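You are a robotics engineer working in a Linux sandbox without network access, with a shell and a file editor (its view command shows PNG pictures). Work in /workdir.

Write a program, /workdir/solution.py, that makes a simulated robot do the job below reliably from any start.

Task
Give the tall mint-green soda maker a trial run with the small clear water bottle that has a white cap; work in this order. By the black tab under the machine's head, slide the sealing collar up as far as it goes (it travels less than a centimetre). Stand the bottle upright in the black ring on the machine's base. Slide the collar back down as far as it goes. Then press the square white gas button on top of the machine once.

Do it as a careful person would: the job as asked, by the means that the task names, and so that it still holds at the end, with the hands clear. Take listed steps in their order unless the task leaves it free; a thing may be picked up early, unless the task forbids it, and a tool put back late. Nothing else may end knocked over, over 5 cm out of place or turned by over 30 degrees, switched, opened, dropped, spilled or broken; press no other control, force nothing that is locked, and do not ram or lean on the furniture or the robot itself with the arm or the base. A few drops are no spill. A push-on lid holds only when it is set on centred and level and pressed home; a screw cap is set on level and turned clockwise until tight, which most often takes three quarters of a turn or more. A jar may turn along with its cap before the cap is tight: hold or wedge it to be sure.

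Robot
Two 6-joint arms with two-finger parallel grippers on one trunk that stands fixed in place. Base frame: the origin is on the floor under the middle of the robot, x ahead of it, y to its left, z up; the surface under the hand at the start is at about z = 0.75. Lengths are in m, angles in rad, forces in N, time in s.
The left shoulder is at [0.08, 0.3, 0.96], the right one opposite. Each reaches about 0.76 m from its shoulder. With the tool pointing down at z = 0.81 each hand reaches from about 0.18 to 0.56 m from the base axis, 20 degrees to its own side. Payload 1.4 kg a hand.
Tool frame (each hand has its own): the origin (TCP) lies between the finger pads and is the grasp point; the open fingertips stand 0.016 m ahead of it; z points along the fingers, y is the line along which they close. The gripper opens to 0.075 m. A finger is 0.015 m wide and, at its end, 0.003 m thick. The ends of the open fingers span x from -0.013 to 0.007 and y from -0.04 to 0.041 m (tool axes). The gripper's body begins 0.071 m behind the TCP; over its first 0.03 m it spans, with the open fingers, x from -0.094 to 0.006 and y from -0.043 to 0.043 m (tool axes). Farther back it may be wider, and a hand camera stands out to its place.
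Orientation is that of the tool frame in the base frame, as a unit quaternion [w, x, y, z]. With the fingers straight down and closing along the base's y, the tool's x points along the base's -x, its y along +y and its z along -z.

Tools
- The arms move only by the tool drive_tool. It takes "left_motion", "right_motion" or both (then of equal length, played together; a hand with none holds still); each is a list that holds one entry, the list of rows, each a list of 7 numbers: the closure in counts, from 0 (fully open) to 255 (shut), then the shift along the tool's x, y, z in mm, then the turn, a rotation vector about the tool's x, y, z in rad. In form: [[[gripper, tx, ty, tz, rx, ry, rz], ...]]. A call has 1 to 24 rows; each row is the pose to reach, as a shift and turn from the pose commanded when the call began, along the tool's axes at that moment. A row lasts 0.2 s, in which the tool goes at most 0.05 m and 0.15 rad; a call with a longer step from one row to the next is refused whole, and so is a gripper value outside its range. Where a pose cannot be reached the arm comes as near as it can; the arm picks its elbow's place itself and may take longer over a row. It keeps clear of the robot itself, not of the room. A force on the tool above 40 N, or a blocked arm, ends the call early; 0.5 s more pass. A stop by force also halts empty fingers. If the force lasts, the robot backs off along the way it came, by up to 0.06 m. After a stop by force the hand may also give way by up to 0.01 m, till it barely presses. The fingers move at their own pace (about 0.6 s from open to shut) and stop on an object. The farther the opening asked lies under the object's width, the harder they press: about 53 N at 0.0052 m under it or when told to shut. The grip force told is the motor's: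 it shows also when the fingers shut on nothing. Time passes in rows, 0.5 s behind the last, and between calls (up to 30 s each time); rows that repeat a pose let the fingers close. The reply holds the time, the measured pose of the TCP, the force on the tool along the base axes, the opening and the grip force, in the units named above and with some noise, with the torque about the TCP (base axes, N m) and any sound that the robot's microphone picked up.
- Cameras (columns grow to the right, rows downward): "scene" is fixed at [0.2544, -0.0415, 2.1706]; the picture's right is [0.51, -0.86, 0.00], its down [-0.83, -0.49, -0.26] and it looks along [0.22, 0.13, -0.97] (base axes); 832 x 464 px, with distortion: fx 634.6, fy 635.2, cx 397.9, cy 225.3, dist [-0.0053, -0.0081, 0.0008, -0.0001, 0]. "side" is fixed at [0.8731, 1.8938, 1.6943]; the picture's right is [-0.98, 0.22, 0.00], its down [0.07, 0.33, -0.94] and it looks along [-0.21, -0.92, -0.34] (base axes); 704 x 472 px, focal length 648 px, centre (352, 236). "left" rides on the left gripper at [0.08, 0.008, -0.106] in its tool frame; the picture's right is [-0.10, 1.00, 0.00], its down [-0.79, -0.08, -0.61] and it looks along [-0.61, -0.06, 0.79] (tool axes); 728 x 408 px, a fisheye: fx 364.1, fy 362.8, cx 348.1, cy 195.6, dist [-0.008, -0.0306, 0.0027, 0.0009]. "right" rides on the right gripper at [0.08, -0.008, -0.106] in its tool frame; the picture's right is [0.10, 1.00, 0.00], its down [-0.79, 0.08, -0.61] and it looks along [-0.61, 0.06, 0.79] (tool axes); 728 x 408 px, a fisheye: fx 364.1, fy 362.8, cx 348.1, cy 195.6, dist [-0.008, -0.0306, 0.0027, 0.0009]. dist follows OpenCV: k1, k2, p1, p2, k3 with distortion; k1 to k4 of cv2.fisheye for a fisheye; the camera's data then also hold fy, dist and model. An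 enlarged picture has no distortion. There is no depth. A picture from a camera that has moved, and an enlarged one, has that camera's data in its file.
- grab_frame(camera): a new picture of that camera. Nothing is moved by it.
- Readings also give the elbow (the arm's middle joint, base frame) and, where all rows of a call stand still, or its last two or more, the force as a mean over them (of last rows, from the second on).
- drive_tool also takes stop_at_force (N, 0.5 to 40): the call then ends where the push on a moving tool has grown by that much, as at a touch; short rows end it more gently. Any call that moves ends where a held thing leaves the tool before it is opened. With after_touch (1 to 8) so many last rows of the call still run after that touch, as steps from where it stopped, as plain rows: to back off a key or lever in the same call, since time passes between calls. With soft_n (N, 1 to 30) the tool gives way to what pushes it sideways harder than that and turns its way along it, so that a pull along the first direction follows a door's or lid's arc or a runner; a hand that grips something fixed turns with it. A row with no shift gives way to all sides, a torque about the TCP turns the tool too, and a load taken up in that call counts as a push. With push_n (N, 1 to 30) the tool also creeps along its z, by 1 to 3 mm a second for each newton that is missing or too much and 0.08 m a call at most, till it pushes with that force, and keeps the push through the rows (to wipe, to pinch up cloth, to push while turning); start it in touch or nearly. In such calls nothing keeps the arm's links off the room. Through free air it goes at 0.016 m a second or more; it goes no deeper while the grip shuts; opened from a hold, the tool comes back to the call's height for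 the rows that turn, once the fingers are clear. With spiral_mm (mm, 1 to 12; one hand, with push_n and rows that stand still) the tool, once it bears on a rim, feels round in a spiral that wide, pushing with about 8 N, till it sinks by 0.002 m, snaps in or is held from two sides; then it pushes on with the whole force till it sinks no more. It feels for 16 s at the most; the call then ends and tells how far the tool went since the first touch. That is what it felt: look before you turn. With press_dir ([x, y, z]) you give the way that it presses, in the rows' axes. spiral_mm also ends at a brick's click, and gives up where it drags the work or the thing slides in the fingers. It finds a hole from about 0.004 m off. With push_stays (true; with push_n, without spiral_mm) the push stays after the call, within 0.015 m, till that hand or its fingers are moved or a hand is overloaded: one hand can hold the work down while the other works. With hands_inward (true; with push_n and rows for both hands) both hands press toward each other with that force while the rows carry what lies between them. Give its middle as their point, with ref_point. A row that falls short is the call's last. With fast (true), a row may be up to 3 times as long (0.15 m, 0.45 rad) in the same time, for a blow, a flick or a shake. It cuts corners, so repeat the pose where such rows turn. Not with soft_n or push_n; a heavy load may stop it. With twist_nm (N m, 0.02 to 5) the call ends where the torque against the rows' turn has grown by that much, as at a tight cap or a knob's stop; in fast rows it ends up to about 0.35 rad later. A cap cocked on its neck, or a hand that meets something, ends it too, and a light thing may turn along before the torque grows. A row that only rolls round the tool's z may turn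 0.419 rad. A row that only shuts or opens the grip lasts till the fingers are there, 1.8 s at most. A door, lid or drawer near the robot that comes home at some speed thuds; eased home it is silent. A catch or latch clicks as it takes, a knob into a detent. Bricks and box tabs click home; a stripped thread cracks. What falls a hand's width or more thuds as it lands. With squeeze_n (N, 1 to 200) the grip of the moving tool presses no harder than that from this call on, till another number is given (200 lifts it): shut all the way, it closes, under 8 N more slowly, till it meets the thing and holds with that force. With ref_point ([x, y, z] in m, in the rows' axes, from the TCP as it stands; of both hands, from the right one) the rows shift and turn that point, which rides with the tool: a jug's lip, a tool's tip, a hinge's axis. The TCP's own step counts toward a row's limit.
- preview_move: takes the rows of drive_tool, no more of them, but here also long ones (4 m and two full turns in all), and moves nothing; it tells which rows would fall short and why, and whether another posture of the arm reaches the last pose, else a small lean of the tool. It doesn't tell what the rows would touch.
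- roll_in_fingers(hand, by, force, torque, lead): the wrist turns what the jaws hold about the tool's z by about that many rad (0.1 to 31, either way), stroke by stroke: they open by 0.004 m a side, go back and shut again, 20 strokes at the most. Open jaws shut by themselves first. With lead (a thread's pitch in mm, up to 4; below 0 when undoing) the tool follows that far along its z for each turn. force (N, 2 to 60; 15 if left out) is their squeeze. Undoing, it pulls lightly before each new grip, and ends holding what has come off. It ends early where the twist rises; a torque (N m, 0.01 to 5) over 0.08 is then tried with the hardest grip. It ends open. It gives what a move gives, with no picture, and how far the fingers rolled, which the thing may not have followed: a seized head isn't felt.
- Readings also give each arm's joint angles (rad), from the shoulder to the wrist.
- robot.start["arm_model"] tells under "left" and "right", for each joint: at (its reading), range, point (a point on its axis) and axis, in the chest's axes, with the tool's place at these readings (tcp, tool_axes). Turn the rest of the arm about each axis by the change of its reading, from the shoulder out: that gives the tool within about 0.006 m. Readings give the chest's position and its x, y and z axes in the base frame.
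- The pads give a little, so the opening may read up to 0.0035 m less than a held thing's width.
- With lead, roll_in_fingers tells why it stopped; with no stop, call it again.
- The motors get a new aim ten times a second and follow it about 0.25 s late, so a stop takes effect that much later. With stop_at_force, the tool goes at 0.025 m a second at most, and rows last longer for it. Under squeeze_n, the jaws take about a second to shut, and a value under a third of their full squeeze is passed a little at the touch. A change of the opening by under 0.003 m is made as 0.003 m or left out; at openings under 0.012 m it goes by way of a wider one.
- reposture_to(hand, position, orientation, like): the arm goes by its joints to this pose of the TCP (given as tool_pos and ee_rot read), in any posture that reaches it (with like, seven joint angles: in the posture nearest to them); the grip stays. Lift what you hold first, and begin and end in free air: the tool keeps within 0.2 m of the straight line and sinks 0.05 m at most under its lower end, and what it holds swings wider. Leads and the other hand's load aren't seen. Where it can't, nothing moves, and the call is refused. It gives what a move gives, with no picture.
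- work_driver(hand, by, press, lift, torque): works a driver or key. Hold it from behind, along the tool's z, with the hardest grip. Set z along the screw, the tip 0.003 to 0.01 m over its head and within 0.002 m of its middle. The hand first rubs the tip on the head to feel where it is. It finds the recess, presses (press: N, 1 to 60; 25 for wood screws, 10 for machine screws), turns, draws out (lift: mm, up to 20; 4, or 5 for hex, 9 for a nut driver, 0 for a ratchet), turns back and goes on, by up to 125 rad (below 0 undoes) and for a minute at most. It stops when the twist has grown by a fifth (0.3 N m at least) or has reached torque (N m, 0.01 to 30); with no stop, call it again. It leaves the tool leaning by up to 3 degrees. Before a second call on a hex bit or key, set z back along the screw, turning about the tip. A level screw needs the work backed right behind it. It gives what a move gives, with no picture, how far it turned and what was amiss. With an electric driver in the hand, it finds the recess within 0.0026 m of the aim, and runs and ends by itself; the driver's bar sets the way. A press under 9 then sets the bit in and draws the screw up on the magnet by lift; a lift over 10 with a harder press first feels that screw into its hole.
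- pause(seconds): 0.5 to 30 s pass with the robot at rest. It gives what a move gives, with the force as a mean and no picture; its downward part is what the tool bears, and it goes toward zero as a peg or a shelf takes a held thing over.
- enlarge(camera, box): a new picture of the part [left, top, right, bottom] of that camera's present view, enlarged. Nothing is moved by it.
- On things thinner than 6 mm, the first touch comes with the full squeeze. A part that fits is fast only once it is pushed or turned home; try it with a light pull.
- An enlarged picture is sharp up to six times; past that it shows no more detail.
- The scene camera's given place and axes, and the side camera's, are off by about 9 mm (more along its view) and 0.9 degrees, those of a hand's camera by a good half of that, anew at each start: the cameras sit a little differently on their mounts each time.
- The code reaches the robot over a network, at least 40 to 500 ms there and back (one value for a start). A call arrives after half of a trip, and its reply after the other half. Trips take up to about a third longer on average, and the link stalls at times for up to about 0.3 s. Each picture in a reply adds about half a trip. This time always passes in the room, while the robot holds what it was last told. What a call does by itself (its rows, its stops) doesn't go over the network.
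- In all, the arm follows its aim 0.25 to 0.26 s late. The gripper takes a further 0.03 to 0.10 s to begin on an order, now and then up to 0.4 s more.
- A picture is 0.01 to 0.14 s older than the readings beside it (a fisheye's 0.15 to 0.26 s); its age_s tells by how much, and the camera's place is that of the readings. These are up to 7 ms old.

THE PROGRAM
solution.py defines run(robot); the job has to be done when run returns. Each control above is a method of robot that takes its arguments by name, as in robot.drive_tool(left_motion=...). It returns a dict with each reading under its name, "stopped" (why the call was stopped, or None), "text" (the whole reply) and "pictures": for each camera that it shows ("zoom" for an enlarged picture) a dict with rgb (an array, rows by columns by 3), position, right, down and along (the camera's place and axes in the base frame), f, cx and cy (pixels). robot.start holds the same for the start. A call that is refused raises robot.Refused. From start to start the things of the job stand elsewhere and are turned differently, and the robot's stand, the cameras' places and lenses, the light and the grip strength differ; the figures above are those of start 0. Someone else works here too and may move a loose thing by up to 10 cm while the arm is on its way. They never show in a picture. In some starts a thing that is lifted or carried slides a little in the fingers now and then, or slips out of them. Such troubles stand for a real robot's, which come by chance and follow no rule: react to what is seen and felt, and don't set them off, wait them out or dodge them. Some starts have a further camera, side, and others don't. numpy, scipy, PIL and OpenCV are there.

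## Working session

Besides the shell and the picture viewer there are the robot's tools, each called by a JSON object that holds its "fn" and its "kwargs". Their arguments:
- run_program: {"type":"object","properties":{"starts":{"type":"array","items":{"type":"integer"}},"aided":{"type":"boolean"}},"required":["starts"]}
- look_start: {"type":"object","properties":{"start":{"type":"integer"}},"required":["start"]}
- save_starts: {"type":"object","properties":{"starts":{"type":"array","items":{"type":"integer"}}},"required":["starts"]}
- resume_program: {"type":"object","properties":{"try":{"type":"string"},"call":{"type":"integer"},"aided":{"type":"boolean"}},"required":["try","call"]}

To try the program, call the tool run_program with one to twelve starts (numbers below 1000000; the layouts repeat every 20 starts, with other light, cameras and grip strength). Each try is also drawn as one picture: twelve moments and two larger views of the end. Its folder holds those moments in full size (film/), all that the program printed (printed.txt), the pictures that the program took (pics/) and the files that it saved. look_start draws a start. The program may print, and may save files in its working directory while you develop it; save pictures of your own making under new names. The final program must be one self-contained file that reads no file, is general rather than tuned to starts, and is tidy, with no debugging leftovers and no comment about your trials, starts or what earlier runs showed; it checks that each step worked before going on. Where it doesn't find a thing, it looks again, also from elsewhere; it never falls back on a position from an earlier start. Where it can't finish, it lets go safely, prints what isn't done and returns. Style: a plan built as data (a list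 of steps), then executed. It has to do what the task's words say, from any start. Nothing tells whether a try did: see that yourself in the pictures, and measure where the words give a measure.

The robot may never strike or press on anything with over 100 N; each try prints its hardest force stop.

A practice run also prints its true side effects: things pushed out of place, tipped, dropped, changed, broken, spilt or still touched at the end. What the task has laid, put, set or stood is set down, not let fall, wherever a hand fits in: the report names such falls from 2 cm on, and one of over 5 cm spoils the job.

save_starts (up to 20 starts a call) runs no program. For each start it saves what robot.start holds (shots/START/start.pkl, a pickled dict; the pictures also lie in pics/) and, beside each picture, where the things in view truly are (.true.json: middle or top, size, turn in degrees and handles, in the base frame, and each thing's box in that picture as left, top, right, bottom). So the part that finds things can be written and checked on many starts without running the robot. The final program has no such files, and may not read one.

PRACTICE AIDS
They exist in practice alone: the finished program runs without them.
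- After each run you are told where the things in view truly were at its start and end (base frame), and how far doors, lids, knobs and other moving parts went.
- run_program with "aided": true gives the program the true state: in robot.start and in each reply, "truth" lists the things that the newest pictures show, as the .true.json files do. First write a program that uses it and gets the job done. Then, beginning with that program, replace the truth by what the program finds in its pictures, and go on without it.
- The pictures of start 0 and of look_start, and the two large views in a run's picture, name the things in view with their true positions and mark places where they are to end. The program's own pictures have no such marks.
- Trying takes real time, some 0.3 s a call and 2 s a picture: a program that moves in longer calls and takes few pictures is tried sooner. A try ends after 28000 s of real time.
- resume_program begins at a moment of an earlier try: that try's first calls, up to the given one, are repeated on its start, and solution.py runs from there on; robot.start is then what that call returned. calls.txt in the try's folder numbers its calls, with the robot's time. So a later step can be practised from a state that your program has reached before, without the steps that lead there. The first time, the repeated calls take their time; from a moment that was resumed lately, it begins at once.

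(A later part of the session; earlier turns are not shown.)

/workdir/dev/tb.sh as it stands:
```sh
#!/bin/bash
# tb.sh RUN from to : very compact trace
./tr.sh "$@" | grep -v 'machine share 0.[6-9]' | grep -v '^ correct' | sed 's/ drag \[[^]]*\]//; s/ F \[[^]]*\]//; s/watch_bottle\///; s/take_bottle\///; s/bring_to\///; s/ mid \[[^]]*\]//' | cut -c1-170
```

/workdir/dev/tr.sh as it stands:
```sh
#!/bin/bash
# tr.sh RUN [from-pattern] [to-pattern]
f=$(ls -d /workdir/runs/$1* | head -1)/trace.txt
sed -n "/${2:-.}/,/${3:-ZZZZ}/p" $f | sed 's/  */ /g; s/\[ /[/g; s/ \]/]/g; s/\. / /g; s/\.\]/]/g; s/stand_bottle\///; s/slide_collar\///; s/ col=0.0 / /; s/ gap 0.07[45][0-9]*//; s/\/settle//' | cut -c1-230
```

```bash
cd /workdir/dev && ./tr.sh 015_start7 . | head -75
```

```text
 view 0 scene machine share 0.72 hits 196 
 view 0 scene machine share 0.20 hits 33 
 view 0 scene machine share 0.22 hits 61 
#3 6 r withdraw/leave travel [-259.4 -382.9 275.5] miss [2.1 -0.2 -0.5] 0.4 drag [-3 -9 5 3 -7 -7] F [1 0 -1] col=7.5 B=[3 -319 -14]/0
#5 9 l withdraw/leave travel [-263.8 215.7 274.3] miss [-0.4 -1.6 -1.7] 0.5 drag [-11 -1 -4 2 -11 -10] F [1 -1 -2] col=7.5 B=[3 -319 -14]/0
>>> Done: find the soda maker
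#7 13 l hold_base travel [-94.5 146.1 136.4] miss [3.6 3.2 4.4] 1.2 drag [3 6 18 -18 -11 12] F [-0 1 1] col=7.5 B=[3 -319 -14]/0
 view 1 l hold_base/locate machine share 0.73 hits 189 
 correct [-10 5.8 5.1] [-0.9 0.5 1.4] -> err [-0.2 -0.3 -0 -0.7 -0 2.2] [-13 4.4 0.8]
#10 17 l hold_base travel [-53.4 79 50.8] miss [-1.2 1.7 3.8] 0.4 drag [5 10 -5 -6 11 1] F [-6 1 3] col=7.5 B=[3 -319 -14]/0
#12 22 l hold_base grip [-50.8 79.2 51.6] F [-3 -1 2] gap 0.0 col=7.5 B=[3 -319 -14]/0
 view 2 l hold_base/locate machine share 0.74 hits 148 
 correct [-0.6 -0.7 -0.9] [0.2 0 0.1] -> err [-0.1 -0.2 -0 -0.7 0.2 2.2] [-13.7 4.1 1]
#15 25 l hold_base nudge [-10.3 19.5 31.6] miss [1.7 -0.5 4.6] 1.0 drag [5 15 -11 2 11 6] F [-5 1 2] gap 0.0 col=7.5 B=[3 -319 -14]/0
#17 27 l hold_base nudge [-10.7 18.7 27.7] miss [1.3 -1.3 0.7] 0.1 drag [2 13 -2 -2 7 4] F [-5 1 2] gap 0.0 col=7.5 B=[3 -319 -14]/0
#19 30 l hold_base nudge [-11.6 20.9 11.3] miss [0.4 0.9 4.3] 0.5 drag [0 21 -6 -5 3 -4] F [-6 1 3] gap 0.0 col=7.5 B=[3 -319 -14]/0
#21 32 l hold_base push [-11.6 21.8 10.1] load -5.0 rise -1.1 F [1 -1 5] gap 0.0 col=7.5 B=[3 -319 -14]/0
#23 36 r face_tab travel [-160.2 -42.7 271.7] miss [-0.2 -2.7 1.7] 0.7 drag [3 13 2 -32 6 -12] F [-1 -5 1] col=7.5 B=[3 -319 -14]/0
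 view 3 r face_tab/locate machine share 0.80 hits 230 
 correct [-9.8 1.5 -0.2] [-2.1 -0.7 -0.4] -> err [0.2 0.2 0.2 -0.7 1.1 -2.3] [-9.2 3 -1.8]
 preview: right hand would fall short: row 1, 2 (row 1: the arm would meet the other arm; short by 0.024 m and 0.07 rad; no clear posture reaches the last pose from here; it does with the tool turned by [-0.017, -0.262, -0.017] ra
 preview: right hand would fall short: row 2 (row 2: the arm would meet the other arm; short by 0.069 m and 0.0 rad; no clear posture reaches the last pose from here; it does with the tool turned by [-0.017, -0.262, -0.017] rad ab
#29 41 r face_tab travel [-117.8 -0.2 242.8] miss [-2.8 -0.2 3.8] 0.5 drag [-4 19 -16 -4 5 -4] F [-3 -5 3] col=7.5 B=[3 -319 -14]/0
 view 4 r face_tab/locate machine share 0.79 hits 210 
 correct [-0.9 2.6 -0.8] [0.1 -0.3 0.5] -> err [0.1 0.4 0 -1.3 0.5 -2.7] [-11.2 4.1 -3.1]
 collar -0.1 col=7.5 B=[3 -319 -14]/0
#32 44 r slide_collar grip [-117.9 2.9 242.4] F [-3 -4 2] gap 0.0343 col=7.5 B=[3 -319 -14]/0
#34 46 r settle nudge [-99.8 -0.1 237.4] miss [0.2 -0.1 -1.5] 0.1 drag [-3 13 -11 12 -4 3] F [-2 -2 2] gap 0.0343 col=7.5 B=[3 -319 -14]/0
#36 49 r settle nudge [-60.6 -0.7 239.2] miss [-0.6 -0.7 0.3] 0.4 drag [-3 15 -13 10 -9 -1] F [-4 -5 1] gap 0.0343 col=7.5 B=[3 -319 -14]/0
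#38 52 r slide_collar grip [-60.3 0.1 239.2] F [-4 -4 1] gap 0.0057 col=7.5 B=[3 -319 -14]/0
#40 55 r push_till_click push [-60.3 0.1 240.5] load 3.0 rise 1.3 F [-1 0 -2] gap 0.0057 col=7.5 B=[3 -319 -14]/0
#42 57 r push_till_click push [-60.3 -0.5 241.4] load 5.0 rise 2.2 F [-1 -0 -4] gap 0.0057 col=7.4 B=[3 -319 -14]/0
#44 59 r push_till_click push [-60.7 -0.1 242.2] load 7.0 rise 3.0 F [1 2 -6] gap 0.0057 col=7.3 B=[3 -319 -14]/0
#46 61 r push_till_click push [-60.1 -0.7 243.2] load 9.0 rise 4.0 F [2 2 -7] gap 0.0057 col=7.1 B=[3 -319 -14]/0
#48 63 r push_till_click push [-60.5 -0.7 247.5] load 11.0 rise 8.4 F [1 0 -8] gap 0.0057 col=3.1 B=[3 -319 -14]/0
#50 66 l push_till_click push [-12 21.8 9] load -7.0 rise -2.2 F [1 0 6] gap 0.0 col=-0.0 B=[3 -319 -14]/0
#52 68 r push_till_click push [-60.7 -1 251.3] load 13.0 rise 12.2 F [2 1 -11] gap 0.0057 col=-0.0 B=[3 -319 -14]/0
#54 70 l push_till_click push [-12.6 21.4 8.5] load -9.0 rise -2.7 F [-0 -0 8] gap 0.0 col=-0.0 B=[3 -319 -14]/0
#56 72 r push_till_click push [-60.9 -1.5 251.8] load 15.0 rise 12.7 F [-3 -3 -13] gap 0.0057 col=-0.0 B=[3 -319 -14]/0
#58 74 l push_till_click push [-12.5 22.2 8.2] load -11.0 rise -3.0 F [-1 -1 11] gap 0.0 col=-0.0 B=[3 -319 -14]/0
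#60 77 r push_till_click push [-60.8 -1.7 252.4] load 17.0 rise 13.3 F [-3 -4 -16] gap 0.0057 col=-0.0 B=[3 -319 -14]/0
#62 79 l push_till_click push [-13.4 21 7.1] load -13.0 rise -4.1 F [1 -1 12] gap 0.0 col=-0.0 B=[3 -319 -14]/0
#64 81 r push_till_click push [-60.6 -2 253.2] load 19.0 rise 14.1 F [-3 -5 -18] gap 0.0057 col=-0.0 B=[3 -319 -14]/0
#66 83 l push_till_click push [-14.1 21.4 6.2] load -15.0 rise -5.0 F [-2 0 14] gap 0.0 col=-0.0 B=[3 -319 -14]/0
#68 85 r push_till_click push [-60.6 -2.4 254.2] load 21.0 rise 15.1 F [-0 -0 -19] gap 0.0057 col=-0.0 B=[3 -319 -14]/0
#70 88 l push_till_click push [-14.1 22.4 5.7] load -17.0 rise -5.5 F [0 0 16] gap 0.0 col=-0.0 B=[3 -319 -14]/0
#72 90 r push_till_click push [-60.6 -2.8 254.8] load 23.0 rise 15.7 F [-1 -3 -21] gap 0.0057 col=-0.0 B=[3 -319 -14]/0
#74 92 l push_till_click push [-14.7 21.8 5] load -19.0 rise -6.2 F [0 -1 18] gap 0.0 col=-0.0 B=[3 -319 -14]/0
#76 94 r push_till_click push [-60.6 -3.2 255.2] load 25.0 rise 16.1 F [-3 -3 -22] gap 0.0057 col=-0.0 B=[3 -319 -14]/0
#78 96 l push_till_click push [-15.8 22.9 3.5] load -21.0 rise -7.7 F [-1 -0 19] gap 0.0 col=-0.0 B=[3 -319 -14]/0
#80 98 r push_till_click push [-60.4 -3.4 255.7] load 27.0 rise 16.6 F [-4 -6 -25] gap 0.0057 col=-0.0 B=[3 -319 -14]/0
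#82 101 l push_till_click push [-16.6 22.8 2.4] load -23.0 rise -8.7 F [-3 1 22] gap 0.0 col=-0.0 B=[3 -319 -14]/0
#84 103 r push_till_click push [-60.3 -4 256.5] load 29.0 rise 17.4 F [-1 -1 -27] gap 0.0057 col=-0.0 B=[3 -319 -14]/0
#86 105 l push_till_click push [-17.2 22.4 1.8] load -25.0 rise -9.3 F [-1 -1 23] gap 0.0 col=-0.0 B=[3 -319 -14]/0
#88 107 r push_till_click push [-60.4 -4.3 257.2] load 31.0 rise 18.1 F [-2 -4 -29] gap 0.0057 col=-0.0 B=[3 -319 -14]/0
>>> Trouble: it doesn't give way to 32 N.
#90 113 r withdraw/leave push [-59.7 -0.9 247.8] load 0.0 rise -9.5 F [7 7 -2] gap 0.0057 B=[3 -319 -14]/0
#92 115 r withdraw/leave grip [-60.5 -1.6 247.3] F [4 6 -2] gap 0.0296 B=[3 -319 -14]/0
#94 118 r withdraw/leave nudge [-114.4 -1.9 237.7] miss [0.6 -1.9 -1.2] 0.4 drag [5 -16 6 -1 7 9] F [3 4 -1] gap 0.0296 B=[3 -319 -14]/0
#96 120 r withdraw/leave grip [-114.3 -1.9 237.7] F [3 4 -1] B=[3 -319 -14]/0
#98 123 r withdraw/leave nudge [-160 -40 271.8] miss [-0 -0 1.8] 0.6 drag [5 -13 5 13 -5 8] F [2 4 -0] B=[3 -319 -14]/0
#100 127 r withdraw/leave travel [-260.7 -382.3 275.3] miss [0.8 0.4 -0.7] 0.2 drag [-2 -1 -3 6 -2 -5] F [-3 1 -3] B=[3 -319 -14]/0
#102 132 l withdraw/leave push [-12 20.7 11] load 0.0 rise 9.2 F [1 -1 0] gap 0.0 B=[3 -319 -14]/0
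#104 135 l withdraw/leave nudge [-16.7 22.3 19.8] miss [-4.7 2.3 -7.2] 2.2 drag [3 -18 3 -4 9 5] F [1 0 -3] gap 0.0 B=[3 -319 -14]/0
#106 138 l withdraw/leave nudge [-50.8 76.2 48.8] miss [1.4 -1.1 1.8] 0.5 drag [-5 -15 3 4 -10 -6] F [4 -1 -2] gap 0.0 B=[3 -319 -14]/0
#108 140 l withdraw/leave travel [-95.8 143.8 126.1] miss [2.2 0.9 -5.9] 0.5 drag [0 -18 7 6 -8 -1] F [3 -0 -2] gap 0.0 B=[3 -319 -14]/0
#110 144 l withdraw/leave travel [-260.9 217.4 275.8] miss [2.4 0.1 -0.2] 0.5 drag [3 -5 2 8 4 -5] F [1 1 1] gap 0.0 B=[3 -319 -14]/0
#112 146 l withdraw/leave grip [-261 217.9 275.6] F [2 1 2] B=[3 -319 -14]/0
 view 5 scene machine share 0.73 hits 199 
 view 5 scene machine share 0.26 hits 26 
 view 5 scene machine share 0.22 hits 61 
#115 154 l hold_base travel [-96.8 144.5 135.4] miss [1.3 1.7 3.4] 1.1 drag [1 11 5 -9 -10 11] F [-0 -0 2] B=[3 -319 -14]/0
 view 6 l hold_base/locate machine share 0.74 hits 195 
 correct [-12.9 2.6 5.3] [-0.9 0.6 1.2] -> err [-0.2 -0.3 -0 -0.5 -0.1 2] [-15.1 1.9 1.1]
#118 158 l hold_base travel [-54.5 78.2 50.3] miss [-2.4 0.8 3.3] 0.3 drag [3 14 -14 2 5 -1] F [-4 0 3] B=[3 -319 -14]/0
```

```bash
cd /workdir/dev && ./tb.sh 015_start1/ "Done: slide the collar up" "Done: stand" 2>/dev/null | head -90 || true; ls ../runs | grep 015
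```

```text
015_start1
015_start11
015_start4
015_start6
015_start7
015_start9
```

```bash
cd /workdir/dev && sed -n 44,56p ../runs/015_start7/calls.txt | cut -c1-200; for r in ../runs/01[45]_start*; do echo == $r; grep -A1 -B2 '!!' $r/trace.txt | sed 's/  */ /g; s/\[ /[/g; s/ \]/]/g; s/\. / /g; s/\.\]/]/g; s/ F \[[^]]*\]//; s/ B=.*//; s/ gap [0-9.]*//; s/[a-z_]*\/push_till_click push \[[^]]*\]//; s/push_till_click push \[[^]]*\]//' | cut -c1-120 | tr '\n' '|' | sed 's/|--|/\n/g'; echo; done
```

```text
44 59.1 s drive_tool
45 59.5 s preview_move
46 61.3 s drive_tool
47 61.7 s preview_move
48 63.4 s drive_tool
49 63.9 s preview_move
50 65.7 s drive_tool
51 66.1 s preview_move
52 67.8 s drive_tool
53 68.3 s preview_move
54 70.1 s drive_tool
55 70.5 s preview_move
56 72.2 s drive_tool
== ../runs/014_start10
#55 65 r  load 15.0 rise 6.7 col=6.9|#57 67 l  load -11.0 rise -2.4 col=6.8| !! drive_tool ['heard: click']|#59 69 r  load 17.0 rise 14.0 col=-0.0
#268 315 r  load -7.0 rise -2.1 col=0.6 M=[0.598 0.129 0.764]|#270 317 r  load -9.0 rise -2.8 col=0.6 M=[0.598 0.129 0.764]| !! drive_tool ['heard: click']|#272 319 r  load -11.0 rise -9.6 col=7.5 M=[0.598 0.129 0.764]
#297 355 l press_button/settle nudge [-7.4 7.3 361.1] miss [-1.6 -0.7 0.1] 0.3 drag [1 11 -12 -13 5 6] col=7.5 M=[0.598 |#299 358 l press_button nudge [-5.1 8.6 339.9] miss [0.8 0.6 -1.1] 0.3 drag [-1 11 0 0 3 3] col=7.5 M=[0.598 0.129 0.764| !! drive_tool ['heard: click']|#301 360 l  load -3.0 rise -8.5 col=7.5 btn=2.4 M=[0.598 0.129 0.764]|
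== ../runs/014_start13
#44 45 r  load 11.0 rise 4.6 col=5.7|#46 47 l  load -7.0 rise -1.8 col=5.4| !! drive_tool ['heard: click']|#48 48 r  load 13.0 rise 10.8 col=-0.0
#109 105 r stand_bottle/lift push [-7.3 -214.2 82.6] load 5.0 rise 1.5 col=0.0|#111 107 r stand_bottle/lift/settle nudge [-6.9 -213.6 112.7] miss [1 0.4 0.6] 0.3 drag [0 -13 2 15 -1 -1] col=0.0| !! drive_tool ['stopped in row 10 (right hand): the held thing left the tool; the commanded pose is now the measured on|#115 112 r stand_bottle travel [-15 -169.2 151.4] miss [62.4 -73 39.4] 38.9 drag [-1 2 2 -6 -1 0] col=0.0
#235 218 r  load -3.0 rise -0.7 col=2.9|#237 220 r  load -5.0 rise -1.2 col=3.0| !! drive_tool ['heard: click']|#239 221 r  load -7.0 rise -5.9 col=7.5
#266 252 l press_button nudge [-7.5 8.3 335.3] miss [-1.6 0.3 -5.7] 0.8 drag [-3 10 3 -6 -5 -3] col=7.5|#268 254 l  load -3.0 rise -5.5 col=7.5 btn=2.2| !! drive_tool ['heard: click']|#270 256 l  load -5.0 rise -8.0 col=7.5 btn=4.0|
== ../runs/014_start5
#56 53 r  load 13.0 rise 7.4 col=7.1|#58 55 l  load -9.0 rise -2.3 col=7.1| !! drive_tool ['heard: click']|#60 56 r  load 15.0 rise 15.1 col=-0.0
#499 464 r  load -9.0 rise -3.6 col=0.2|#501 466 r  load -11.0 rise -4.6 col=0.3| !! drive_tool ['heard: click']|#503 467 r  load -13.0 rise -12.1 col=7.5
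#530 501 l press_button nudge [-4.2 8.1 341.5] miss [1.6 0.1 0.5] 0.6 drag [3 9 5 -6 0 -3] col=7.5|#532 503 l  load -3.0 rise -10.4 col=7.5 btn=1.9| !! drive_tool ['heard: click']|#534 505 l  load -5.0 rise -13.3 col=7.5 btn=4.0|
== ../runs/014_start8
#44 49 r  load 11.0 rise 5.5 col=7.2|#46 51 l  load -7.0 rise -2.3 col=7.1| !! drive_tool ['heard: click']|#48 53 r  load 13.0 rise 13.3 col=-0.0
#196 202 r  load -9.0 rise -4.1 col=0.3|#198 204 r  load -11.0 rise -5.2 col=0.4| !! drive_tool ['heard: click']|#200 206 r  load -13.0 rise -13.3 col=7.5
#225 238 l press_button/settle nudge [-4.5 7.1 363.8] miss [1.3 -0.9 2.8] 0.6 drag [2 14 -20 16 4 3] col=7.5|#227 240 l press_button nudge [-5.2 8.2 335.9] miss [0.7 0.2 -5.1] 0.3 drag [-1 -16 8 -2 -1 2] col=7.5| !! drive_tool ['heard: click']|#229 242 l  load -3.0 rise -4.9 col=7.5 btn=2.9|
== ../runs/015_start1
#60 51 r  load 17.0 rise 7.0 col=7.1|#62 52 l  load -13.0 rise -5.4 col=7.1| !! drive_tool ['heard: click']|#64 54 r  load 19.0 rise 14.4 col=-0.0
#266 228 r  load -11.0 rise -3.4 col=1.1|#268 229 r  load -13.0 rise -4.1 col=1.2| !! drive_tool ['heard: click']|#270 231 r  load -15.0 rise -11.6 col=7.5
#297 261 l press_button nudge [-6.6 6.7 337.1] miss [-0.7 -1.3 -3.9] 0.4 drag [0 9 3 -2 -3 -2] col=7.5|#299 262 l  load -3.0 rise -6.8 col=7.5 btn=1.4| !! drive_tool ['heard: click']|#301 264 l  load -5.0 rise -9.3 col=7.5 btn=3.0|
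== ../runs/015_start11
#50 48 r  load 13.0 rise 6.4 col=7.0|#52 50 l  load -9.0 rise -2.9 col=7.0| !! drive_tool ['heard: click']|#54 51 r  load 15.0 rise 13.9 col=-0.0
#205 196 r  load -7.0 rise -2.7 col=1.1|#207 197 r  load -9.0 rise -3.2 col=1.2| !! drive_tool ['heard: click']|#209 199 r  load -11.0 rise -10.1 col=7.5
#238 231 l press_button nudge [-7 6.5 341.9] miss [-1.1 -1.5 0.9] 0.3 drag [4 9 11 -16 -5 -1] col=7.5|#240 233 l  load -3.0 rise -10.6 col=7.5 btn=1.5| !! drive_tool ['heard: click']|#242 234 l  load -5.0 rise -12.9 col=7.5 btn=3.4|
== ../runs/015_start4
#62 59 r  load 19.0 rise 7.5 col=7.0|#64 60 l  load -15.0 rise -5.5 col=6.9| !! drive_tool ['heard: click']|#66 62 r  load 21.0 rise 15.3 col=-0.0
#188 183 r  load -13.0 rise -4.5 col=0.5|#190 185 r  load -15.0 rise -5.5 col=0.5| !! drive_tool ['heard: click']|#192 186 r  load -17.0 rise -12.6 col=7.5
#219 220 l press_button nudge [-6.7 8 337.3] miss [-0.8 0 -3.7] 0.8 drag [3 -12 13 -17 5 7] col=7.5|#221 221 l  load -3.0 rise -6.3 col=7.5 btn=2.0| !! drive_tool ['heard: click']|#223 223 l  load -5.0 rise -9.2 col=7.5 btn=4.0|
== ../runs/015_start6
#49 57 r  load 11.0 rise 5.8 col=7.1|#51 59 l  load -7.0 rise -2.7 col=7.0| !! drive_tool ['heard: click']|#53 61 r  load 13.0 rise 13.5 col=-0.0
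#177 210 r  load -7.0 rise -3.0 col=0.5|#179 212 r  load -9.0 rise -3.9 col=0.8| !! drive_tool ['heard: click']|#181 214 r  load -11.0 rise -11.1 col=7.5
#208 252 l press_button nudge [-6.8 7.1 337.5] miss [-0.9 -0.9 -3.5] 0.3 drag [2 -7 -11 12 2 5] col=7.5|#210 254 l  load -3.0 rise -6.3 col=7.5 btn=1.7| !! drive_tool ['heard: click']|#212 256 l  load -5.0 rise -9.3 col=7.5 btn=4.0|
== ../runs/015_start7
#242 322 r  load -7.0 rise -2.1 col=0.4|#244 324 r  load -9.0 rise -3.1 col=0.7| !! drive_tool ['heard: click']|#246 326 r  load -11.0 rise -10.1 col=7.5
#271 365 l press_button/settle nudge [-7.1 8.3 359.3] miss [-1.3 0.4 -1.7] 0.4 drag [5 13 -15 2 9 4] col=7.5|#273 368 l press_button nudge [-6.4 7.4 336.4] miss [-0.5 -0.6 -4.6] 0.6 drag [3 12 0 2 6 -2] col=7.5| !! drive_tool ['heard: click']|#275 370 l  load -3.0 rise -5.5 col=7.5 btn=2.6|
== ../runs/015_start9
#64 53 r  load 17.0 rise 10.2 col=7.0|#66 55 l  load -13.0 rise -3.5 col=6.9| !! drive_tool ['heard: click']|#68 56 r  load 19.0 rise 17.9 col=-0.0
#194 171 r  load -13.0 rise -5.7 col=0.4|#196 173 r  load -15.0 rise -6.4 col=0.5| !! drive_tool ['heard: click']|#198 174 r  load -17.0 rise -14.1 col=7.5
#225 205 l press_button nudge [-5.1 7.6 341.4] miss [0.8 -0.4 0.4] 0.2 drag [5 7 17 -17 8 8] col=7.5|#227 206 l  load -3.0 rise -8.9 col=7.5 btn=1.1| !! drive_tool ['heard: click']|#229 208 l  load -5.0 rise -11.1 col=7.5 btn=2.4|
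```

```bash
cd /workdir/dev && sed -i 's#ls -d /workdir/runs/$1\* | head -1#ls -d /workdir/runs/$1 /workdir/runs/$1* 2>/dev/null | awk "{print length, \\$0}" | sort -n | head -1 | cut -d" " -f2#' tr.sh && ./tr.sh 015_start1 "Done: slide the collar up" "Done: stand" | grep -v '^ correct' | grep -v 'machine share 0.[6-9]' | head -70
```

```text
>>> Done: slide the collar up
#93 84 r find_bottle travel [-270.8 -374.1 274.3] miss [-1.2 -0.2 -1.7] 0.6 drag [-4 9 -12 9 -11 -9] F [-2 2 -3] B=[-29 -175 -14]/0
#96 86 r find_bottle/look_round travel [-269.6 -373.8 276.1] miss [0 0.1 0.1] 0.4 drag [4 -1 1 -1 8 2] F [2 -1 2] B=[-29 -175 -14]/0
 found bottle [-27.5 -177.2 -14] B=[-29 -175 -14]/0
 candidates [(0.73, 0.76), (0.34, 0.25), (0.32, 0.4), (0.2, 0.14), (0.73, 0.76), (0.38, 0.51), (0.15, 0.39), (0.17, 0.36)]
#100 89 l turn_watch travel [-112 138.5 149.1] miss [-1.1 3.9 -0.9] 0.9 drag [5 15 -24 20 -10 -4] F [-5 0 0] B=[-29 -175 -14]/0
#104 93 r take_bottle travel [-126.2 -215.4 108] miss [-3.3 -1.8 -3] 0.4 drag [3 -2 -15 12 7 5] F [-4 -1 1] B=[-29 -175 -14]/0
 above 10 False [(0.72, 0), (0.72, 0), (0.41, 133), (0.17, 65), (0.29, 135)]
 view 11 r take_bottle/sight_bottle bottle share 0.57 hits 58 mid [-32.8 -179.9 -15.9] foot [-32.8 -182.2 -15.9] lean 1.3 B=[-29 -175 -14]/0
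#108 95 r take_bottle nudge [-88 -200.9 85.1] miss [2.7 1.6 4.1] 0.5 drag [2 7 -4 -15 7 -8] F [-3 -2 2] B=[-29 -175 -14]/0
#110 96 r take_bottle nudge [-89.5 -201.5 83.1] miss [1.2 1 2.1] 0.7 drag [0 5 8 -3 5 -6] F [1 -0 2] B=[-29 -175 -14]/0
 above 12 False [(0.71, 0), (0.71, 0), (0.32, 97), (0.24, 137), (0.2, 61)]
 view 13 r take_bottle/sight_bottle bottle share 0.51 hits 56 mid [-32.7 -181.6 -15.5] foot [-33 -181 -15.5] lean 0.4 B=[-29 -175 -14]/0
#114 98 r take_bottle nudge [-64.9 -192.6 82.2] miss [-0.3 0.8 1.2] 0.3 drag [-5 6 -8 12 -9 1] F [-4 -1 1] B=[-29 -175 -14]/0
#116 100 r take_bottle nudge [-24.9 -178.7 83.9] miss [0.5 -0.3 2.9] 0.4 drag [-1 12 -9 9 0 -3] F [-4 0 3] B=[-29 -175 -14]/0
#118 102 r take_bottle grip [-24.4 -179.5 83.2] F [-3 -1 2] gap 0.0586 B=[-29 -175 -14]/0
#120 104 r lift push [-23.5 -179.2 86.1] load 5.0 rise 2.8 F [1 0 -7] gap 0.0586 B=[-29 -175 -14]/0
#122 106 r lift nudge [-25.5 -179.3 110] miss [-1.1 0.2 -4.2] 0.3 drag [-1 -17 -9 12 -1 -3] F [-1 -0 -8] gap 0.0586 B=[-31 -176 9]/1
#124 107 r lift nudge [-25.1 -179.7 111.8] miss [-0.7 -0.2 -2.4] 0.2 drag [-1 -21 -12 17 -1 -5] F [1 -0 -9] gap 0.0586 B=[-31 -176 11]/1
#126 111 r stand_bottle travel [-80.9 -98.9 119.5] miss [0.5 -2.2 5.2] 0.9 drag [3 14 -11 13 -6 -8] F [-5 -2 -4] gap 0.0586 B=[-83 -100 19]/1
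#128 112 r bring_to nudge [-82.2 -97.4 112.6] miss [-0.8 -0.7 -1.6] 0.4 drag [3 15 -14 9 -8 -5] F [-5 -3 -4] gap 0.0586 B=[-84 -98 12]/1
 view 14 l bring_to/watch_bottle/locate bottle share 0.63 hits 84 mid [-82.7 -100.4 12.4] foot [-84.1 -102.6 12.4] lean 1.5 B=[-84 -98 12]/1
#131 114 l turn_watch travel [-75.7 146.9 145.3] miss [-1.5 -0.5 -4.7] 1.0 drag [3 -12 1 -6 12 10] F [-1 -1 -1] B=[-84 -98 12]/1
#134 118 r bring_to nudge [0.6 2.6 120.2] miss [0 -0.5 2.9] 0.6 drag [4 22 -23 22 5 4] F [-7 -4 -3] gap 0.0586 B=[0 2 18]/1
 view 16 l bring_to/watch_bottle/locate bottle share 0.52 hits 68 mid [0.9 1.4 17.6] foot [1.6 1.8 17.6] lean 0.5 B=[0 2 18]/1
#137 120 r lower nudge [6.6 7.1 131.7] miss [6.9 6 23.1] 5.9 drag [-1 22 24 86 12 -2] F [4 2 1] gap 0.058 B=[0 3 -0]/1
#139 121 r lower nudge [5 6.5 130.3] miss [5.2 5.3 21.7] 4.7 drag [0 32 31 150 19 5] F [3 3 0] gap 0.0574 B=[-1 2 -0]/1
#141 123 r lower nudge [5.1 6.3 130] miss [5.3 5.1 21.4] 4.6 drag [-2 44 37 163 21 13] F [5 3 0] gap 0.0574 B=[-1 2 -0]/1
#143 124 r lower nudge [5.5 6 129.5] miss [5.7 4.8 20.9] 4.7 drag [-4 54 37 175 18 15] F [5 3 2] gap 0.0574 B=[-1 2 -0]/1
#145 125 r lower nudge [5.7 5.3 128.9] miss [5.9 4.1 20.3] 4.6 drag [-6 64 36 177 15 16] F [-4 -2 3] gap 0.0574 B=[0 2 -0]/1
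#147 126 r lower nudge [9.3 6.8 129.9] miss [9.6 5.6 21.3] 3.0 drag [-6 63 25 107 14 14] F [-7 -3 2] gap 0.0574 B=[2 3 1]/2
>>> Trouble: the right hand doesn't get to its place.
#149 128 r withdraw/put_bottle_aside/lift push [9.4 8.4 133.5] load 5.0 rise 3.6 F [-2 -1 -4] gap 0.0574 B=[2 3 1]/2
#151 129 r put_bottle_aside/lift nudge [17.1 12.4 131.7] miss [3.2 2.9 12.1] 2.1 drag [-3 40 -8 52 2 -5] F [-7 -5 0] gap 0.0574 B=[10 7 1]/3
#153 130 r put_bottle_aside/lift nudge [18.5 11.5 130.9] miss [4.6 2 11.3] 1.9 drag [-1 41 33 66 10 8] F [0 1 1] gap 0.0574 B=[11 7 1]/3
#155 132 r put_bottle_aside/lift nudge [17.5 12.2 130.6] miss [3.6 2.7 11] 2.5 drag [-1 43 37 108 12 5] F [1 2 2] gap 0.0574 B=[11 7 1]/3
#157 133 r put_bottle_aside/lift nudge [17.1 12.7 130.2] miss [3.2 3.2 10.6] 2.6 drag [-3 46 39 144 11 -6] F [5 3 1] gap 0.0574 B=[10 8 1]/3
#159 134 r put_bottle_aside/lift nudge [17.3 11.8 130.5] miss [3.4 2.3 10.9] 2.8 drag [-4 50 36 150 12 -5] F [8 4 -0] gap 0.0574 B=[10 7 1]/3
#161 135 r put_bottle_aside/lift nudge [18.6 11.9 130.8] miss [4.7 2.4 11.3] 1.6 drag [-3 50 1 101 14 -1] F [-6 -3 0] gap 0.0574 B=[11 7 1]/3
>>> Trouble: the right hand doesn't get to its place.
#163 137 r withdraw/let_go/leave push [17.8 12.5 130.8] load 0.0 rise 0.0 F [1 -1 0] gap 0.0574 B=[11 7 1]/3
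#165 139 r withdraw/let_go/leave grip [17.6 12.7 130.7] F [0 1 0] B=[5 7 -0]/0
#167 141 r withdraw/let_go/leave nudge [-16 -47.3 144.3] miss [0.4 1.5 13.4] 2.2 drag [-6 -14 0 -4 -11 -4] F [6 2 -2] B=[6 6 -0]/0
#169 143 r withdraw/let_go/leave nudge [-42.4 -92.7 162] miss [-1 -0.6 1.2] 0.3 drag [-5 -17 4 14 -9 -7] F [4 2 -1] B=[6 6 -0]/0
#171 146 r withdraw/let_go/leave travel [-269.9 -372.7 271.3] miss [-0.2 1.2 -4.7] 0.9 drag [1 -7 -11 6 9 -5] F [1 1 -3] B=[6 6 -0]/0
#173 149 l withdraw/leave travel [-264.8 222.4 275.1] miss [2.7 -3.7 -0.9] 0.8 drag [-15 -3 -4 14 1 -3] F [2 -1 1] B=[6 6 -0]/0
 view 17 scene machine share 0.24 hits 64 
 view 17 scene machine share 0.17 hits 30 
#176 152 r find_bottle travel [-269 -372.7 274.8] miss [-1.4 0 -1.2] 0.2 drag [-1 8 -11 6 -4 -4] F [-1 2 -3] B=[6 6 -0]/0
#179 154 r find_bottle/look_round travel [-268.9 -373.3 274.5] miss [-1.3 -0.6 -1.5] 0.5 drag [7 0 -4 -4 10 9] F [1 -1 -0] B=[6 6 -0]/0
 found bottle [-11.8 -15.3 0] B=[6 6 -0]/0
 candidates [(0.38, 0.74), (0.33, 0.22), (0.39, 0.35), (0.19, 0.06), (0.17, 0.38), (0.07, 0.33), (0.19, 0.52), (0.12, 0.35)]
#183 158 l turn_watch travel [-74.3 149.2 151.1] miss [-0.1 1.8 1.1] 1.0 drag [0 13 -16 17 -14 -10] F [-7 0 -2] B=[6 6 -0]/0
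 view 22 l stands_in_ring/watch_bottle/locate bottle share 0.63 hits 83 mid [7 5.3 -0.6] foot [6.8 6.5 -0.6] lean 0.7 B=[6 6 -0]/0
#188 163 r take_bottle travel [-93.8 -14.8 134.5] miss [-0.3 -2.2 3.1] 0.5 drag [4 15 -11 -3 7 -6] F [-2 -2 2] B=[6 6 -0]/0
 above 23 False [(0.37, 1), (0.37, 0), (0.36, 97), (0.23, 119), (0.27, 45)]
 view 24 r take_bottle/sight_bottle bottle share 0.61 hits 60 mid [10.4 5.5 7.2] foot [12.5 8.1 7.3] lean 1.9 B=[6 6 -0]/0
#192 165 r take_bottle nudge [-49.6 -5.6 100.9] miss [0.4 -0.1 -0.5] 0.3 drag [-4 12 -8 -4 -6 -3] F [-2 -2 1] B=[6 6 -0]/0
 above 25 False [(0.38, 1), (0.37, 0), (0.37, 31), (0.25, 86), (0.38, 74)]
 view 26 r take_bottle/sight_bottle bottle share 0.69 hits 73 mid [10.6 2.7 -0.4] foot [10 2.5 -0.4] lean 0.4 B=[6 6 -0]/0
#196 167 r take_bottle nudge [-23.7 -4 101.9] miss [-0.6 -0.2 0.5] 0.6 drag [-6 11 -13 20 -14 -1] F [-4 -4 1] B=[6 6 -0]/0
#198 169 r take_bottle nudge [18.1 3.7 101.9] miss [-0.1 -0.4 0.6] 0.5 drag [-4 16 -21 22 -2 -1] F [-6 -5 2] B=[6 6 -0]/0
#200 171 r take_bottle grip [17.9 4.2 101.1] F [-3 -2 2] gap 0.058 B=[6 6 -0]/0
#202 173 r lift push [18.4 5 104.6] load 5.0 rise 3.5 F [3 3 -4] gap 0.058 B=[6 7 -0]/0
#204 174 r lift nudge [17.8 3.8 112.1] miss [-0.2 -0.3 -6.7] 0.5 drag [0 -23 -12 14 0 -4] F [-6 -5 -7] gap 0.058 B=[5 6 7]/1
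#206 176 r lift nudge [17.5 3.7 117.2] miss [-0.5 -0.4 -1.6] 0.4 drag [-1 -24 13 6 3 -4] F [6 4 -8] gap 0.058 B=[5 6 12]/1
#208 181 r bring_to nudge [1.7 5.4 134.4] miss [-2.1 -1.4 15.6] 1.5 drag [-3 16 -20 13 -6 -8] F [-6 -2 -4] gap 0.058 B=[-7 1 30]/1
#210 182 r bring_to nudge [4.7 7.1 122] miss [0.9 0.3 3.2] 0.5 drag [-4 20 -18 12 -9 -4] F [-6 -4 -3] gap 0.058 B=[-3 2 18]/1
#212 183 r bring_to nudge [1.6 6.4 114.7] miss [-2.3 -0.4 -4] 0.8 drag [-3 18 7 11 -3 -1] F [1 1 -6] gap 0.058 B=[-6 1 11]/2
#214 185 r bring_to nudge [3 5.1 115] miss [-0.9 -1.7 -3.7] 0.6 drag [-2 -14 -16 7 3 -2] F [-2 0 -7] gap 0.058 B=[-5 0 10]/2
```

```bash
cd /workdir/dev && ./tb.sh 015_start11 "Done: slide the collar up" "Done: stand" | head -60; for s in 4 6 7 9; do echo == $s; ./tb.sh 015_start$s "Done: slide the collar up" "Done: stand" | grep -E 'candidates|found|above|bottle share|lower' | cut -c1-150; done
```

```text
>>> Done: slide the collar up
#85 84 r find_bottle travel [-272.1 -386.7 274.9] miss [-0 -0.2 -1.1] 0.4 B=[22 -304 -14]/0
#88 87 r find_bottle/look_round travel [-272.2 -387.1 275.1] miss [-0.2 -0.6 -0.9] 0.4 B=[22 -304 -14]/0
 found bottle [25.8 -304.3 -14] B=[22 -304 -14]/0
 candidates [(0.86, 0.69), (0.43, 0.1), (0.53, 0.0), (0.42, 0.34), (0.85, 0.69), (0.12, 0.47), (0.16, 0.38), (0.15, 0.39)]
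#92 91 l turn_watch travel [-111.2 137.8 152] miss [-0.2 3.2 2] 0.8 B=[22 -304 -14]/0
#96 95 r take_bottle travel [-75.1 -319.7 109.7] miss [0 -0.4 -1.3] 0.7 B=[22 -304 -14]/0
 above 10 False [(0.83, 0), (0.83, 0), (0.35, 133), (0.4, 121), (0.33, 116)]
 view 11 r sight_bottle bottle share 0.41 hits 44 foot [35.9 -311.4 -8.1] lean 2.1 B=[22 -304 -14]/0
#100 97 r take_bottle nudge [-28.1 -318.3 84.8] miss [-0.4 0.5 3.8] 0.7 B=[22 -304 -14]/0
#102 98 r take_bottle nudge [-27.3 -318.5 81.7] miss [0.4 0.3 0.7] 0.3 B=[22 -304 -14]/0
 above 12 False [(0.84, 0), (0.84, 0), (0.36, 91), (0.35, 75), (0.31, 65)]
 view 13 r sight_bottle bottle share 0.37 hits 42 foot [33.8 -311.8 -15.6] lean 0.3 B=[22 -304 -14]/0
>>> Trouble: the bottle isn't where it was.
#106 100 r withdraw/leave nudge [-26.9 -317.7 81] miss [0.8 1.2 -0] 0.2 B=[22 -304 -14]/0
#108 103 r withdraw/leave nudge [-75.6 -319.6 107.4] miss [-0.5 -0.3 -3.6] 0.7 B=[22 -304 -14]/0
#110 105 r withdraw/leave travel [-273.6 -385 275.3] miss [-1.5 1.6 -0.7] 0.1 B=[22 -304 -14]/0
#112 108 l withdraw/leave travel [-275.5 212.4 275.9] miss [1.3 -1.1 -0.1] 0.4 B=[22 -304 -14]/0
#115 112 r find_bottle travel [-269.8 -381.5 274.8] miss [-1 0.2 -1.2] 0.5 B=[22 -304 -14]/0
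#118 114 r find_bottle/look_round travel [-269.5 -382 274.2] miss [-0.7 -0.3 -1.8] 0.8 B=[22 -304 -14]/0
 found bottle [24.8 -302.8 -14] B=[22 -304 -14]/0
 candidates [(0.86, 0.73), (0.43, 0.11), (0.5, 0.05), (0.34, 0.0), (0.85, 0.72), (0.13, 0.4), (0.03, 0.35), (0.23, 0.31)]
#122 118 l turn_watch travel [-112.3 138 151.6] miss [-1.4 3.4 1.6] 0.7 B=[22 -304 -14]/0
#126 122 r take_bottle travel [-80.3 -318.9 108.9] miss [-4.2 -1.8 -2.1] 0.8 B=[22 -304 -14]/0
 above 19 False [(0.83, 0), (0.84, 0), (0.37, 130), (0.31, 136), (0.29, 122)]
 view 20 r sight_bottle bottle share 0.42 hits 44 foot [20.5 -308.1 -13.3] lean 0.3 B=[22 -304 -14]/0
#130 124 r take_bottle nudge [-39.9 -318.1 81.8] miss [1 -1.7 0.8] 0.6 B=[22 -304 -14]/0
 above 21 False [(0.83, 0), (0.83, 0), (0.39, 97), (0.37, 89), (0.31, 85)]
 view 22 r sight_bottle bottle share 0.47 hits 53 foot [15.7 -311.2 -16.3] lean 0.6 B=[22 -304 -14]/0
#134 126 r take_bottle nudge [-15.7 -315.8 84.7] miss [1.7 0.2 3.7] 0.4 B=[22 -304 -14]/0
#136 128 r take_bottle nudge [-18.2 -316.8 79.3] miss [-0.8 -0.7 -1.7] 0.3 B=[22 -304 -14]/0
#138 129 r take_bottle nudge [23.1 -309.3 81.7] miss [-1.1 0.9 0.7] 0.4 B=[22 -304 -14]/0
#140 132 r take_bottle grip [22.9 -309.1 80.2] gap 0.059 B=[22 -304 -14]/0
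#142 134 r lift push [23.7 -308.8 82.8] load 5.0 rise 2.6 gap 0.059 B=[22 -304 -14]/0
#144 136 r lift nudge [22.7 -308.6 109.1] miss [-0.3 0.5 -2.1] 0.1 gap 0.059 B=[21 -305 11]/1
#148 143 r stand_bottle travel [-84.6 -98.6 114.5] miss [-0.3 -1.8 3.3] 0.8 gap 0.059 B=[-83 -99 18]/0
#150 144 r bring_to nudge [-84.4 -96.9 110.9] miss [-0.1 -0.1 -0.3] 0.3 gap 0.059 B=[-83 -97 15]/1
 view 23 l locate bottle share 0.70 hits 92 foot [-83.8 -102.8 14.9] lean 1.4 B=[-83 -97 14]/1
#153 146 l turn_watch travel [-74 149 145] miss [0.3 1.5 -5] 0.9 B=[-83 -97 14]/1
#156 151 r bring_to nudge [-0.6 3.2 115.1] miss [1.5 -0.8 2] 0.4 gap 0.059 B=[1 3 16]/1
 view 25 l locate bottle share 0.52 hits 69 foot [4.2 2 15.6] lean 0.7 B=[1 3 16]/1
#159 152 r bring_to nudge [-4.8 2.1 107.5] miss [-1 0.1 -9] 0.9 gap 0.059 B=[-3 1 8]/1
#161 154 r bring_to nudge [-5 2.7 115.9] miss [-1.2 0.7 -0.6] 0.2 gap 0.059 B=[-4 2 15]/0
 view 26 l locate bottle share 0.58 hits 77 foot [-3 -0.4 13.9] lean 0.2 B=[-4 2 15]/0
#164 156 r lower nudge [-3.4 0.6 104.7] miss [-1.3 -2.2 -3.3] 0.6 gap 0.059 B=[-3 3 6]/1
#166 157 r lower nudge [-3.2 2.5 106.1] miss [-1.2 -0.3 -1.9] 0.2 gap 0.059 B=[-2 3 7]/1
#168 158 r lower nudge [-1 3.3 100.6] miss [1.1 0.5 2.6] 0.4 gap 0.059 B=[0 4 2]/0
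#170 160 r lower push [-3.1 3.3 96.1] load -1.0 rise -4.5 gap 0.059 B=[-1 4 -0]/0
 view 27 l locate bottle share 0.59 hits 78 foot [-0.9 2.7 -0.8] lean 0.2 B=[-1 4 -0]/0
#173 162 r let_go/leave push [-3.1 3.3 96.5] load 0.0 rise 0.4 gap 0.059 B=[-1 4 -0]/0
#175 164 r let_go/leave grip [-3.7 3.4 95.3] B=[-1 4 -0]/0
#177 166 r let_go/leave nudge [-43.9 -56.2 90.3] miss [-5.9 1.2 -5.8] 1.2 B=[-2 4 -0]/0
#179 168 r let_go/leave nudge [-62.2 -101.6 124.6] miss [0.8 -0.9 -1.4] 0.3 B=[-2 4 -0]/0
#181 172 r let_go/leave travel [-269.5 -378.8 273.4] miss [-0.7 2.9 -2.6] 0.6 B=[-2 4 -0]/0
 view 28 l stands_in_ring/locate bottle share 0.60 hits 79 foot [-1.3 2.8 -0.6] lean 0.4 B=[-2 4 -0]/0
#184 175 l withdraw/leave travel [-269.1 217 275.7] miss [2.6 -1.3 -0.3] 0.7 B=[-2 4 -0]/0
>>> Done: stand the bottle in the ring
== 4
 found bottle [-78.7 -146.9 -14] B=[-78 -148 -14]/0
 candidates [(0.75, 0.87), (0.24, 0.38), (0.25, 0.35), (0.34, 0.42), (0.75, 0.87), (0.11, 0.44), (0.08, 0.46), (0.15, 0.34)]
 above 10 False [(0.77, 0), (0.76, 0), (0.34, 126), (0.25, 121), (0.21, 61)]
 view 11 r sight_bottle bottle share 0.59 hits 63 foot [-73.2 -143.7 -10.8] lean 0.9 B=[-78 -148 -14]/0
 above 12 False [(0.74, 0), (0.74, 0), (0.36, 76), (0.27, 75), (0.32, 110)]
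 view 13 r sight_bottle bottle share 0.56 hits 65 foot [-75.6 -144.7 -12.4] lean 0.2 B=[-78 -148 -14]/0
 view 14 l locate bottle share 0.67 hits 89 foot [-90.6 -112.6 13.6] lean 1.1 B=[-90 -106 14]/1
 view 16 l locate bottle share 0.61 hits 80 foot [1.3 2.4 12.3] lean 0.3 B=[-1 4 13]/0
#141 138 r lower nudge [6 12.9 109.1] miss [0.7 0.6 3.4] 0.5 gap 0.0581 B=[-1 3 11]/0
#143 140 r lower nudge [5.9 12.2 108.2] miss [0.7 -0 2.5] 0.5 gap 0.0581 B=[-2 3 10]/0
#145 141 r lower nudge [5.6 13 97.7] miss [0.3 0.8 2.1] 0.3 gap 0.0581 B=[-1 3 -0]/0
#147 143 r lower push [4.6 12.8 95.5] load -1.0 rise -2.3 gap 0.0581 B=[-1 3 -0]/0
 view 17 l locate bottle share 0.62 hits 82 foot [-0.4 1.5 -0.9] lean 0.4 B=[-1 3 -0]/0
 view 18 l stands_in_ring/locate bottle share 0.64 hits 85 foot [-0.7 1.3 -0.9] lean 0.1 B=[-2 3 -0]/0
== 6
 found bottle [-128.8 -173.2 -14] B=[-130 -172 -14]/0
 candidates [(0.65, 0.83), (0.36, 0.0), (0.36, 0.33), (0.31, 0.25), (0.65, 0.83), (0.46, 0.52), (0.2, 0.27), (0.0, 0.49)]
 above 10 False [(0.64, 0), (0.64, 0), (0.42, 115), (0.16, 125), (0.25, 121)]
 view 11 r sight_bottle bottle share 0.61 hits 63 foot [-129 -173.5 -13.9] lean 0.2 B=[-130 -172 -14]/0
 above 12 False [(0.65, 0), (0.65, 0), (0.42, 120), (0.17, 137), (0.36, 106)]
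 view 13 r sight_bottle bottle share 0.61 hits 68 foot [-132.4 -174.7 -16.2] lean 0.3 B=[-130 -172 -14]/0
 view 14 l locate bottle share 0.53 hits 70 foot [-83.9 -103 13.2] lean 1.0 B=[-85 -97 14]/1
 view 16 l locate bottle share 0.50 hits 67 foot [1.8 1 13.6] lean 0.7 B=[1 2 14]/1
#130 153 r lower nudge [0.1 5.3 108.9] miss [-0.4 1.4 2.9] 0.4 gap 0.059 B=[-1 3 9]/1
#132 155 r lower nudge [2.2 2.3 104.1] miss [1.6 -1.7 -2] 0.2 gap 0.059 B=[-1 3 5]/1
#134 157 r lower nudge [-0.5 3.1 101.2] miss [-1 -0.8 -4.8] 0.4 gap 0.059 B=[-2 2 1]/2
#136 158 r lower nudge [-0.2 3.1 102.4] miss [-0.7 -0.8 -3.6] 0.5 gap 0.059 B=[-2 2 2]/2
#138 160 r lower nudge [0.7 4.1 104.2] miss [0.2 0.2 -1.9] 0.1 gap 0.059 B=[-1 2 3]/1
#140 164 r lower nudge [1 4.3 99.4] miss [0.5 0.4 3.3] 0.5 gap 0.059 B=[0 3 -0]/1
#142 166 r lower push [0.4 4.4 97.3] load -1.0 rise -2.1 gap 0.059 B=[0 3 -0]/1
 view 17 l locate bottle share 0.52 hits 69 foot [0.2 1.6 -0.6] lean 0.8 B=[0 3 -0]/1
 view 18 l stands_in_ring/locate bottle share 0.54 hits 71 foot [-0.2 1.8 -1] lean 0.4 B=[-2 3 -0]/0
== 7
 found bottle [5.1 -317.6 -14] B=[3 -319 -14]/0
 candidates [(0.76, 0.72), (0.41, 0.37), (0.46, 0.0), (0.4, 0.0), (0.76, 0.72), (0.05, 0.36), (0.15, 0.38), (0.18, 0.35)]
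 above 14 False [(0.75, 0), (0.75, 0), (0.42, 132), (0.41, 129), (0.22, 106)]
 view 15 r sight_bottle bottle share 0.68 hits 68 foot [2.5 -321.3 -16] lean 0.4 B=[3 -319 -14]/0
 above 16 False [(0.73, 0), (0.73, 1), (0.36, 89), (0.44, 99), (0.24, 128)]
 view 17 r sight_bottle bottle share 0.61 hits 69 foot [1.8 -324.7 -14.8] lean 0.2 B=[3 -319 -14]/0
 view 18 l locate bottle share 0.67 hits 89 foot [-87.4 -108.7 11.4] lean 1.2 B=[-87 -103 12]/1
 view 20 l locate bottle share 0.63 hits 75 foot [2.1 4.4 17.5] lean 0.8 B=[0 4 18]/0
 view 21 l locate bottle share 0.65 hits 78 foot [-1.9 0.1 16.1] lean 0.3 B=[-3 3 17]/1
#203 271 r lower nudge [-0.1 5.9 105.1] miss [-1.5 0.4 -0.6] 0.1 gap 0.0585 B=[-3 3 8]/0
#205 273 r lower nudge [1.2 5.9 97.3] miss [-0.2 0.3 1.5] 0.2 gap 0.0585 B=[-2 3 -0]/0
#207 276 r lower push [-0.3 6.6 94.8] load -1.0 rise -2.5 gap 0.0585 B=[-2 3 -0]/0
 view 22 l locate bottle share 0.62 hits 82 foot [-1 1.6 -0.8] lean 0.3 B=[-2 3 -0]/0
 view 23 l stands_in_ring/locate bottle share 0.68 hits 90 foot [-0.9 1.5 -0.9] lean 0.2 B=[-2 3 -0]/0
== 9
 found bottle [-35.2 -171.2 -14] B=[-35 -171 -14]/0
 candidates [(0.6, 0.75), (0.31, 0.27), (0.26, 0.25), (0.26, 0.0), (0.6, 0.75), (0.33, 0.57), (0.09, 0.35), (0.28, 0.33)]
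 above 10 False [(0.6, 0), (0.6, 0), (0.46, 130), (0.18, 103), (0.25, 120)]
 view 11 r sight_bottle bottle share 0.61 hits 62 foot [-38.8 -172.2 -12.5] lean 0.4 B=[-35 -171 -14]/0
 above 12 False [(0.58, 0), (0.58, 0), (0.49, 125), (0.38, 103), (0.23, 81)]
 view 13 r sight_bottle bottle share 0.60 hits 68 foot [-42.8 -173.3 -16.4] lean 0.7 B=[-35 -171 -14]/0
 view 14 l locate bottle share 0.63 hits 83 foot [-84.4 -106.8 13] lean 1.7 B=[-83 -100 14]/1
 view 16 l locate bottle share 0.59 hits 78 foot [1.7 5.4 16.8] lean 0.9 B=[-1 4 17]/2
 view 17 l locate bottle share 0.60 hits 80 foot [-3.1 0 15.9] lean 0.6 B=[-4 2 17]/1
#144 127 r lower nudge [-2.7 3.6 103.1] miss [-1.6 -0.4 -4.5] 0.3 gap 0.0594 B=[-4 3 4]/1
#146 129 r lower nudge [-2.8 3.3 104.1] miss [-1.7 -0.7 -3.5] 0.4 gap 0.0594 B=[-4 2 4]/1
#148 130 r lower nudge [-1.1 4.1 106.5] miss [-0.1 0.1 -1.1] 0.2 gap 0.0594 B=[-3 3 6]/1
#150 132 r lower nudge [-0.3 4.4 101.7] miss [0.7 0.4 4.2] 0.6 gap 0.0594 B=[-2 3 3]/2
#152 134 r lower push [-2.9 4.5 96.4] load -1.0 rise -5.4 gap 0.0594 B=[-3 2 1]/1
 view 18 l locate bottle share 0.65 hits 86 foot [-2.3 2.7 -0.2] lean 0.7 B=[-3 2 1]/1
 view 19 l stands_in_ring/locate bottle share 0.64 hits 85 foot [-2.4 3.7 -0.8] lean 0.2 B=[-3 5 -0]/0
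```

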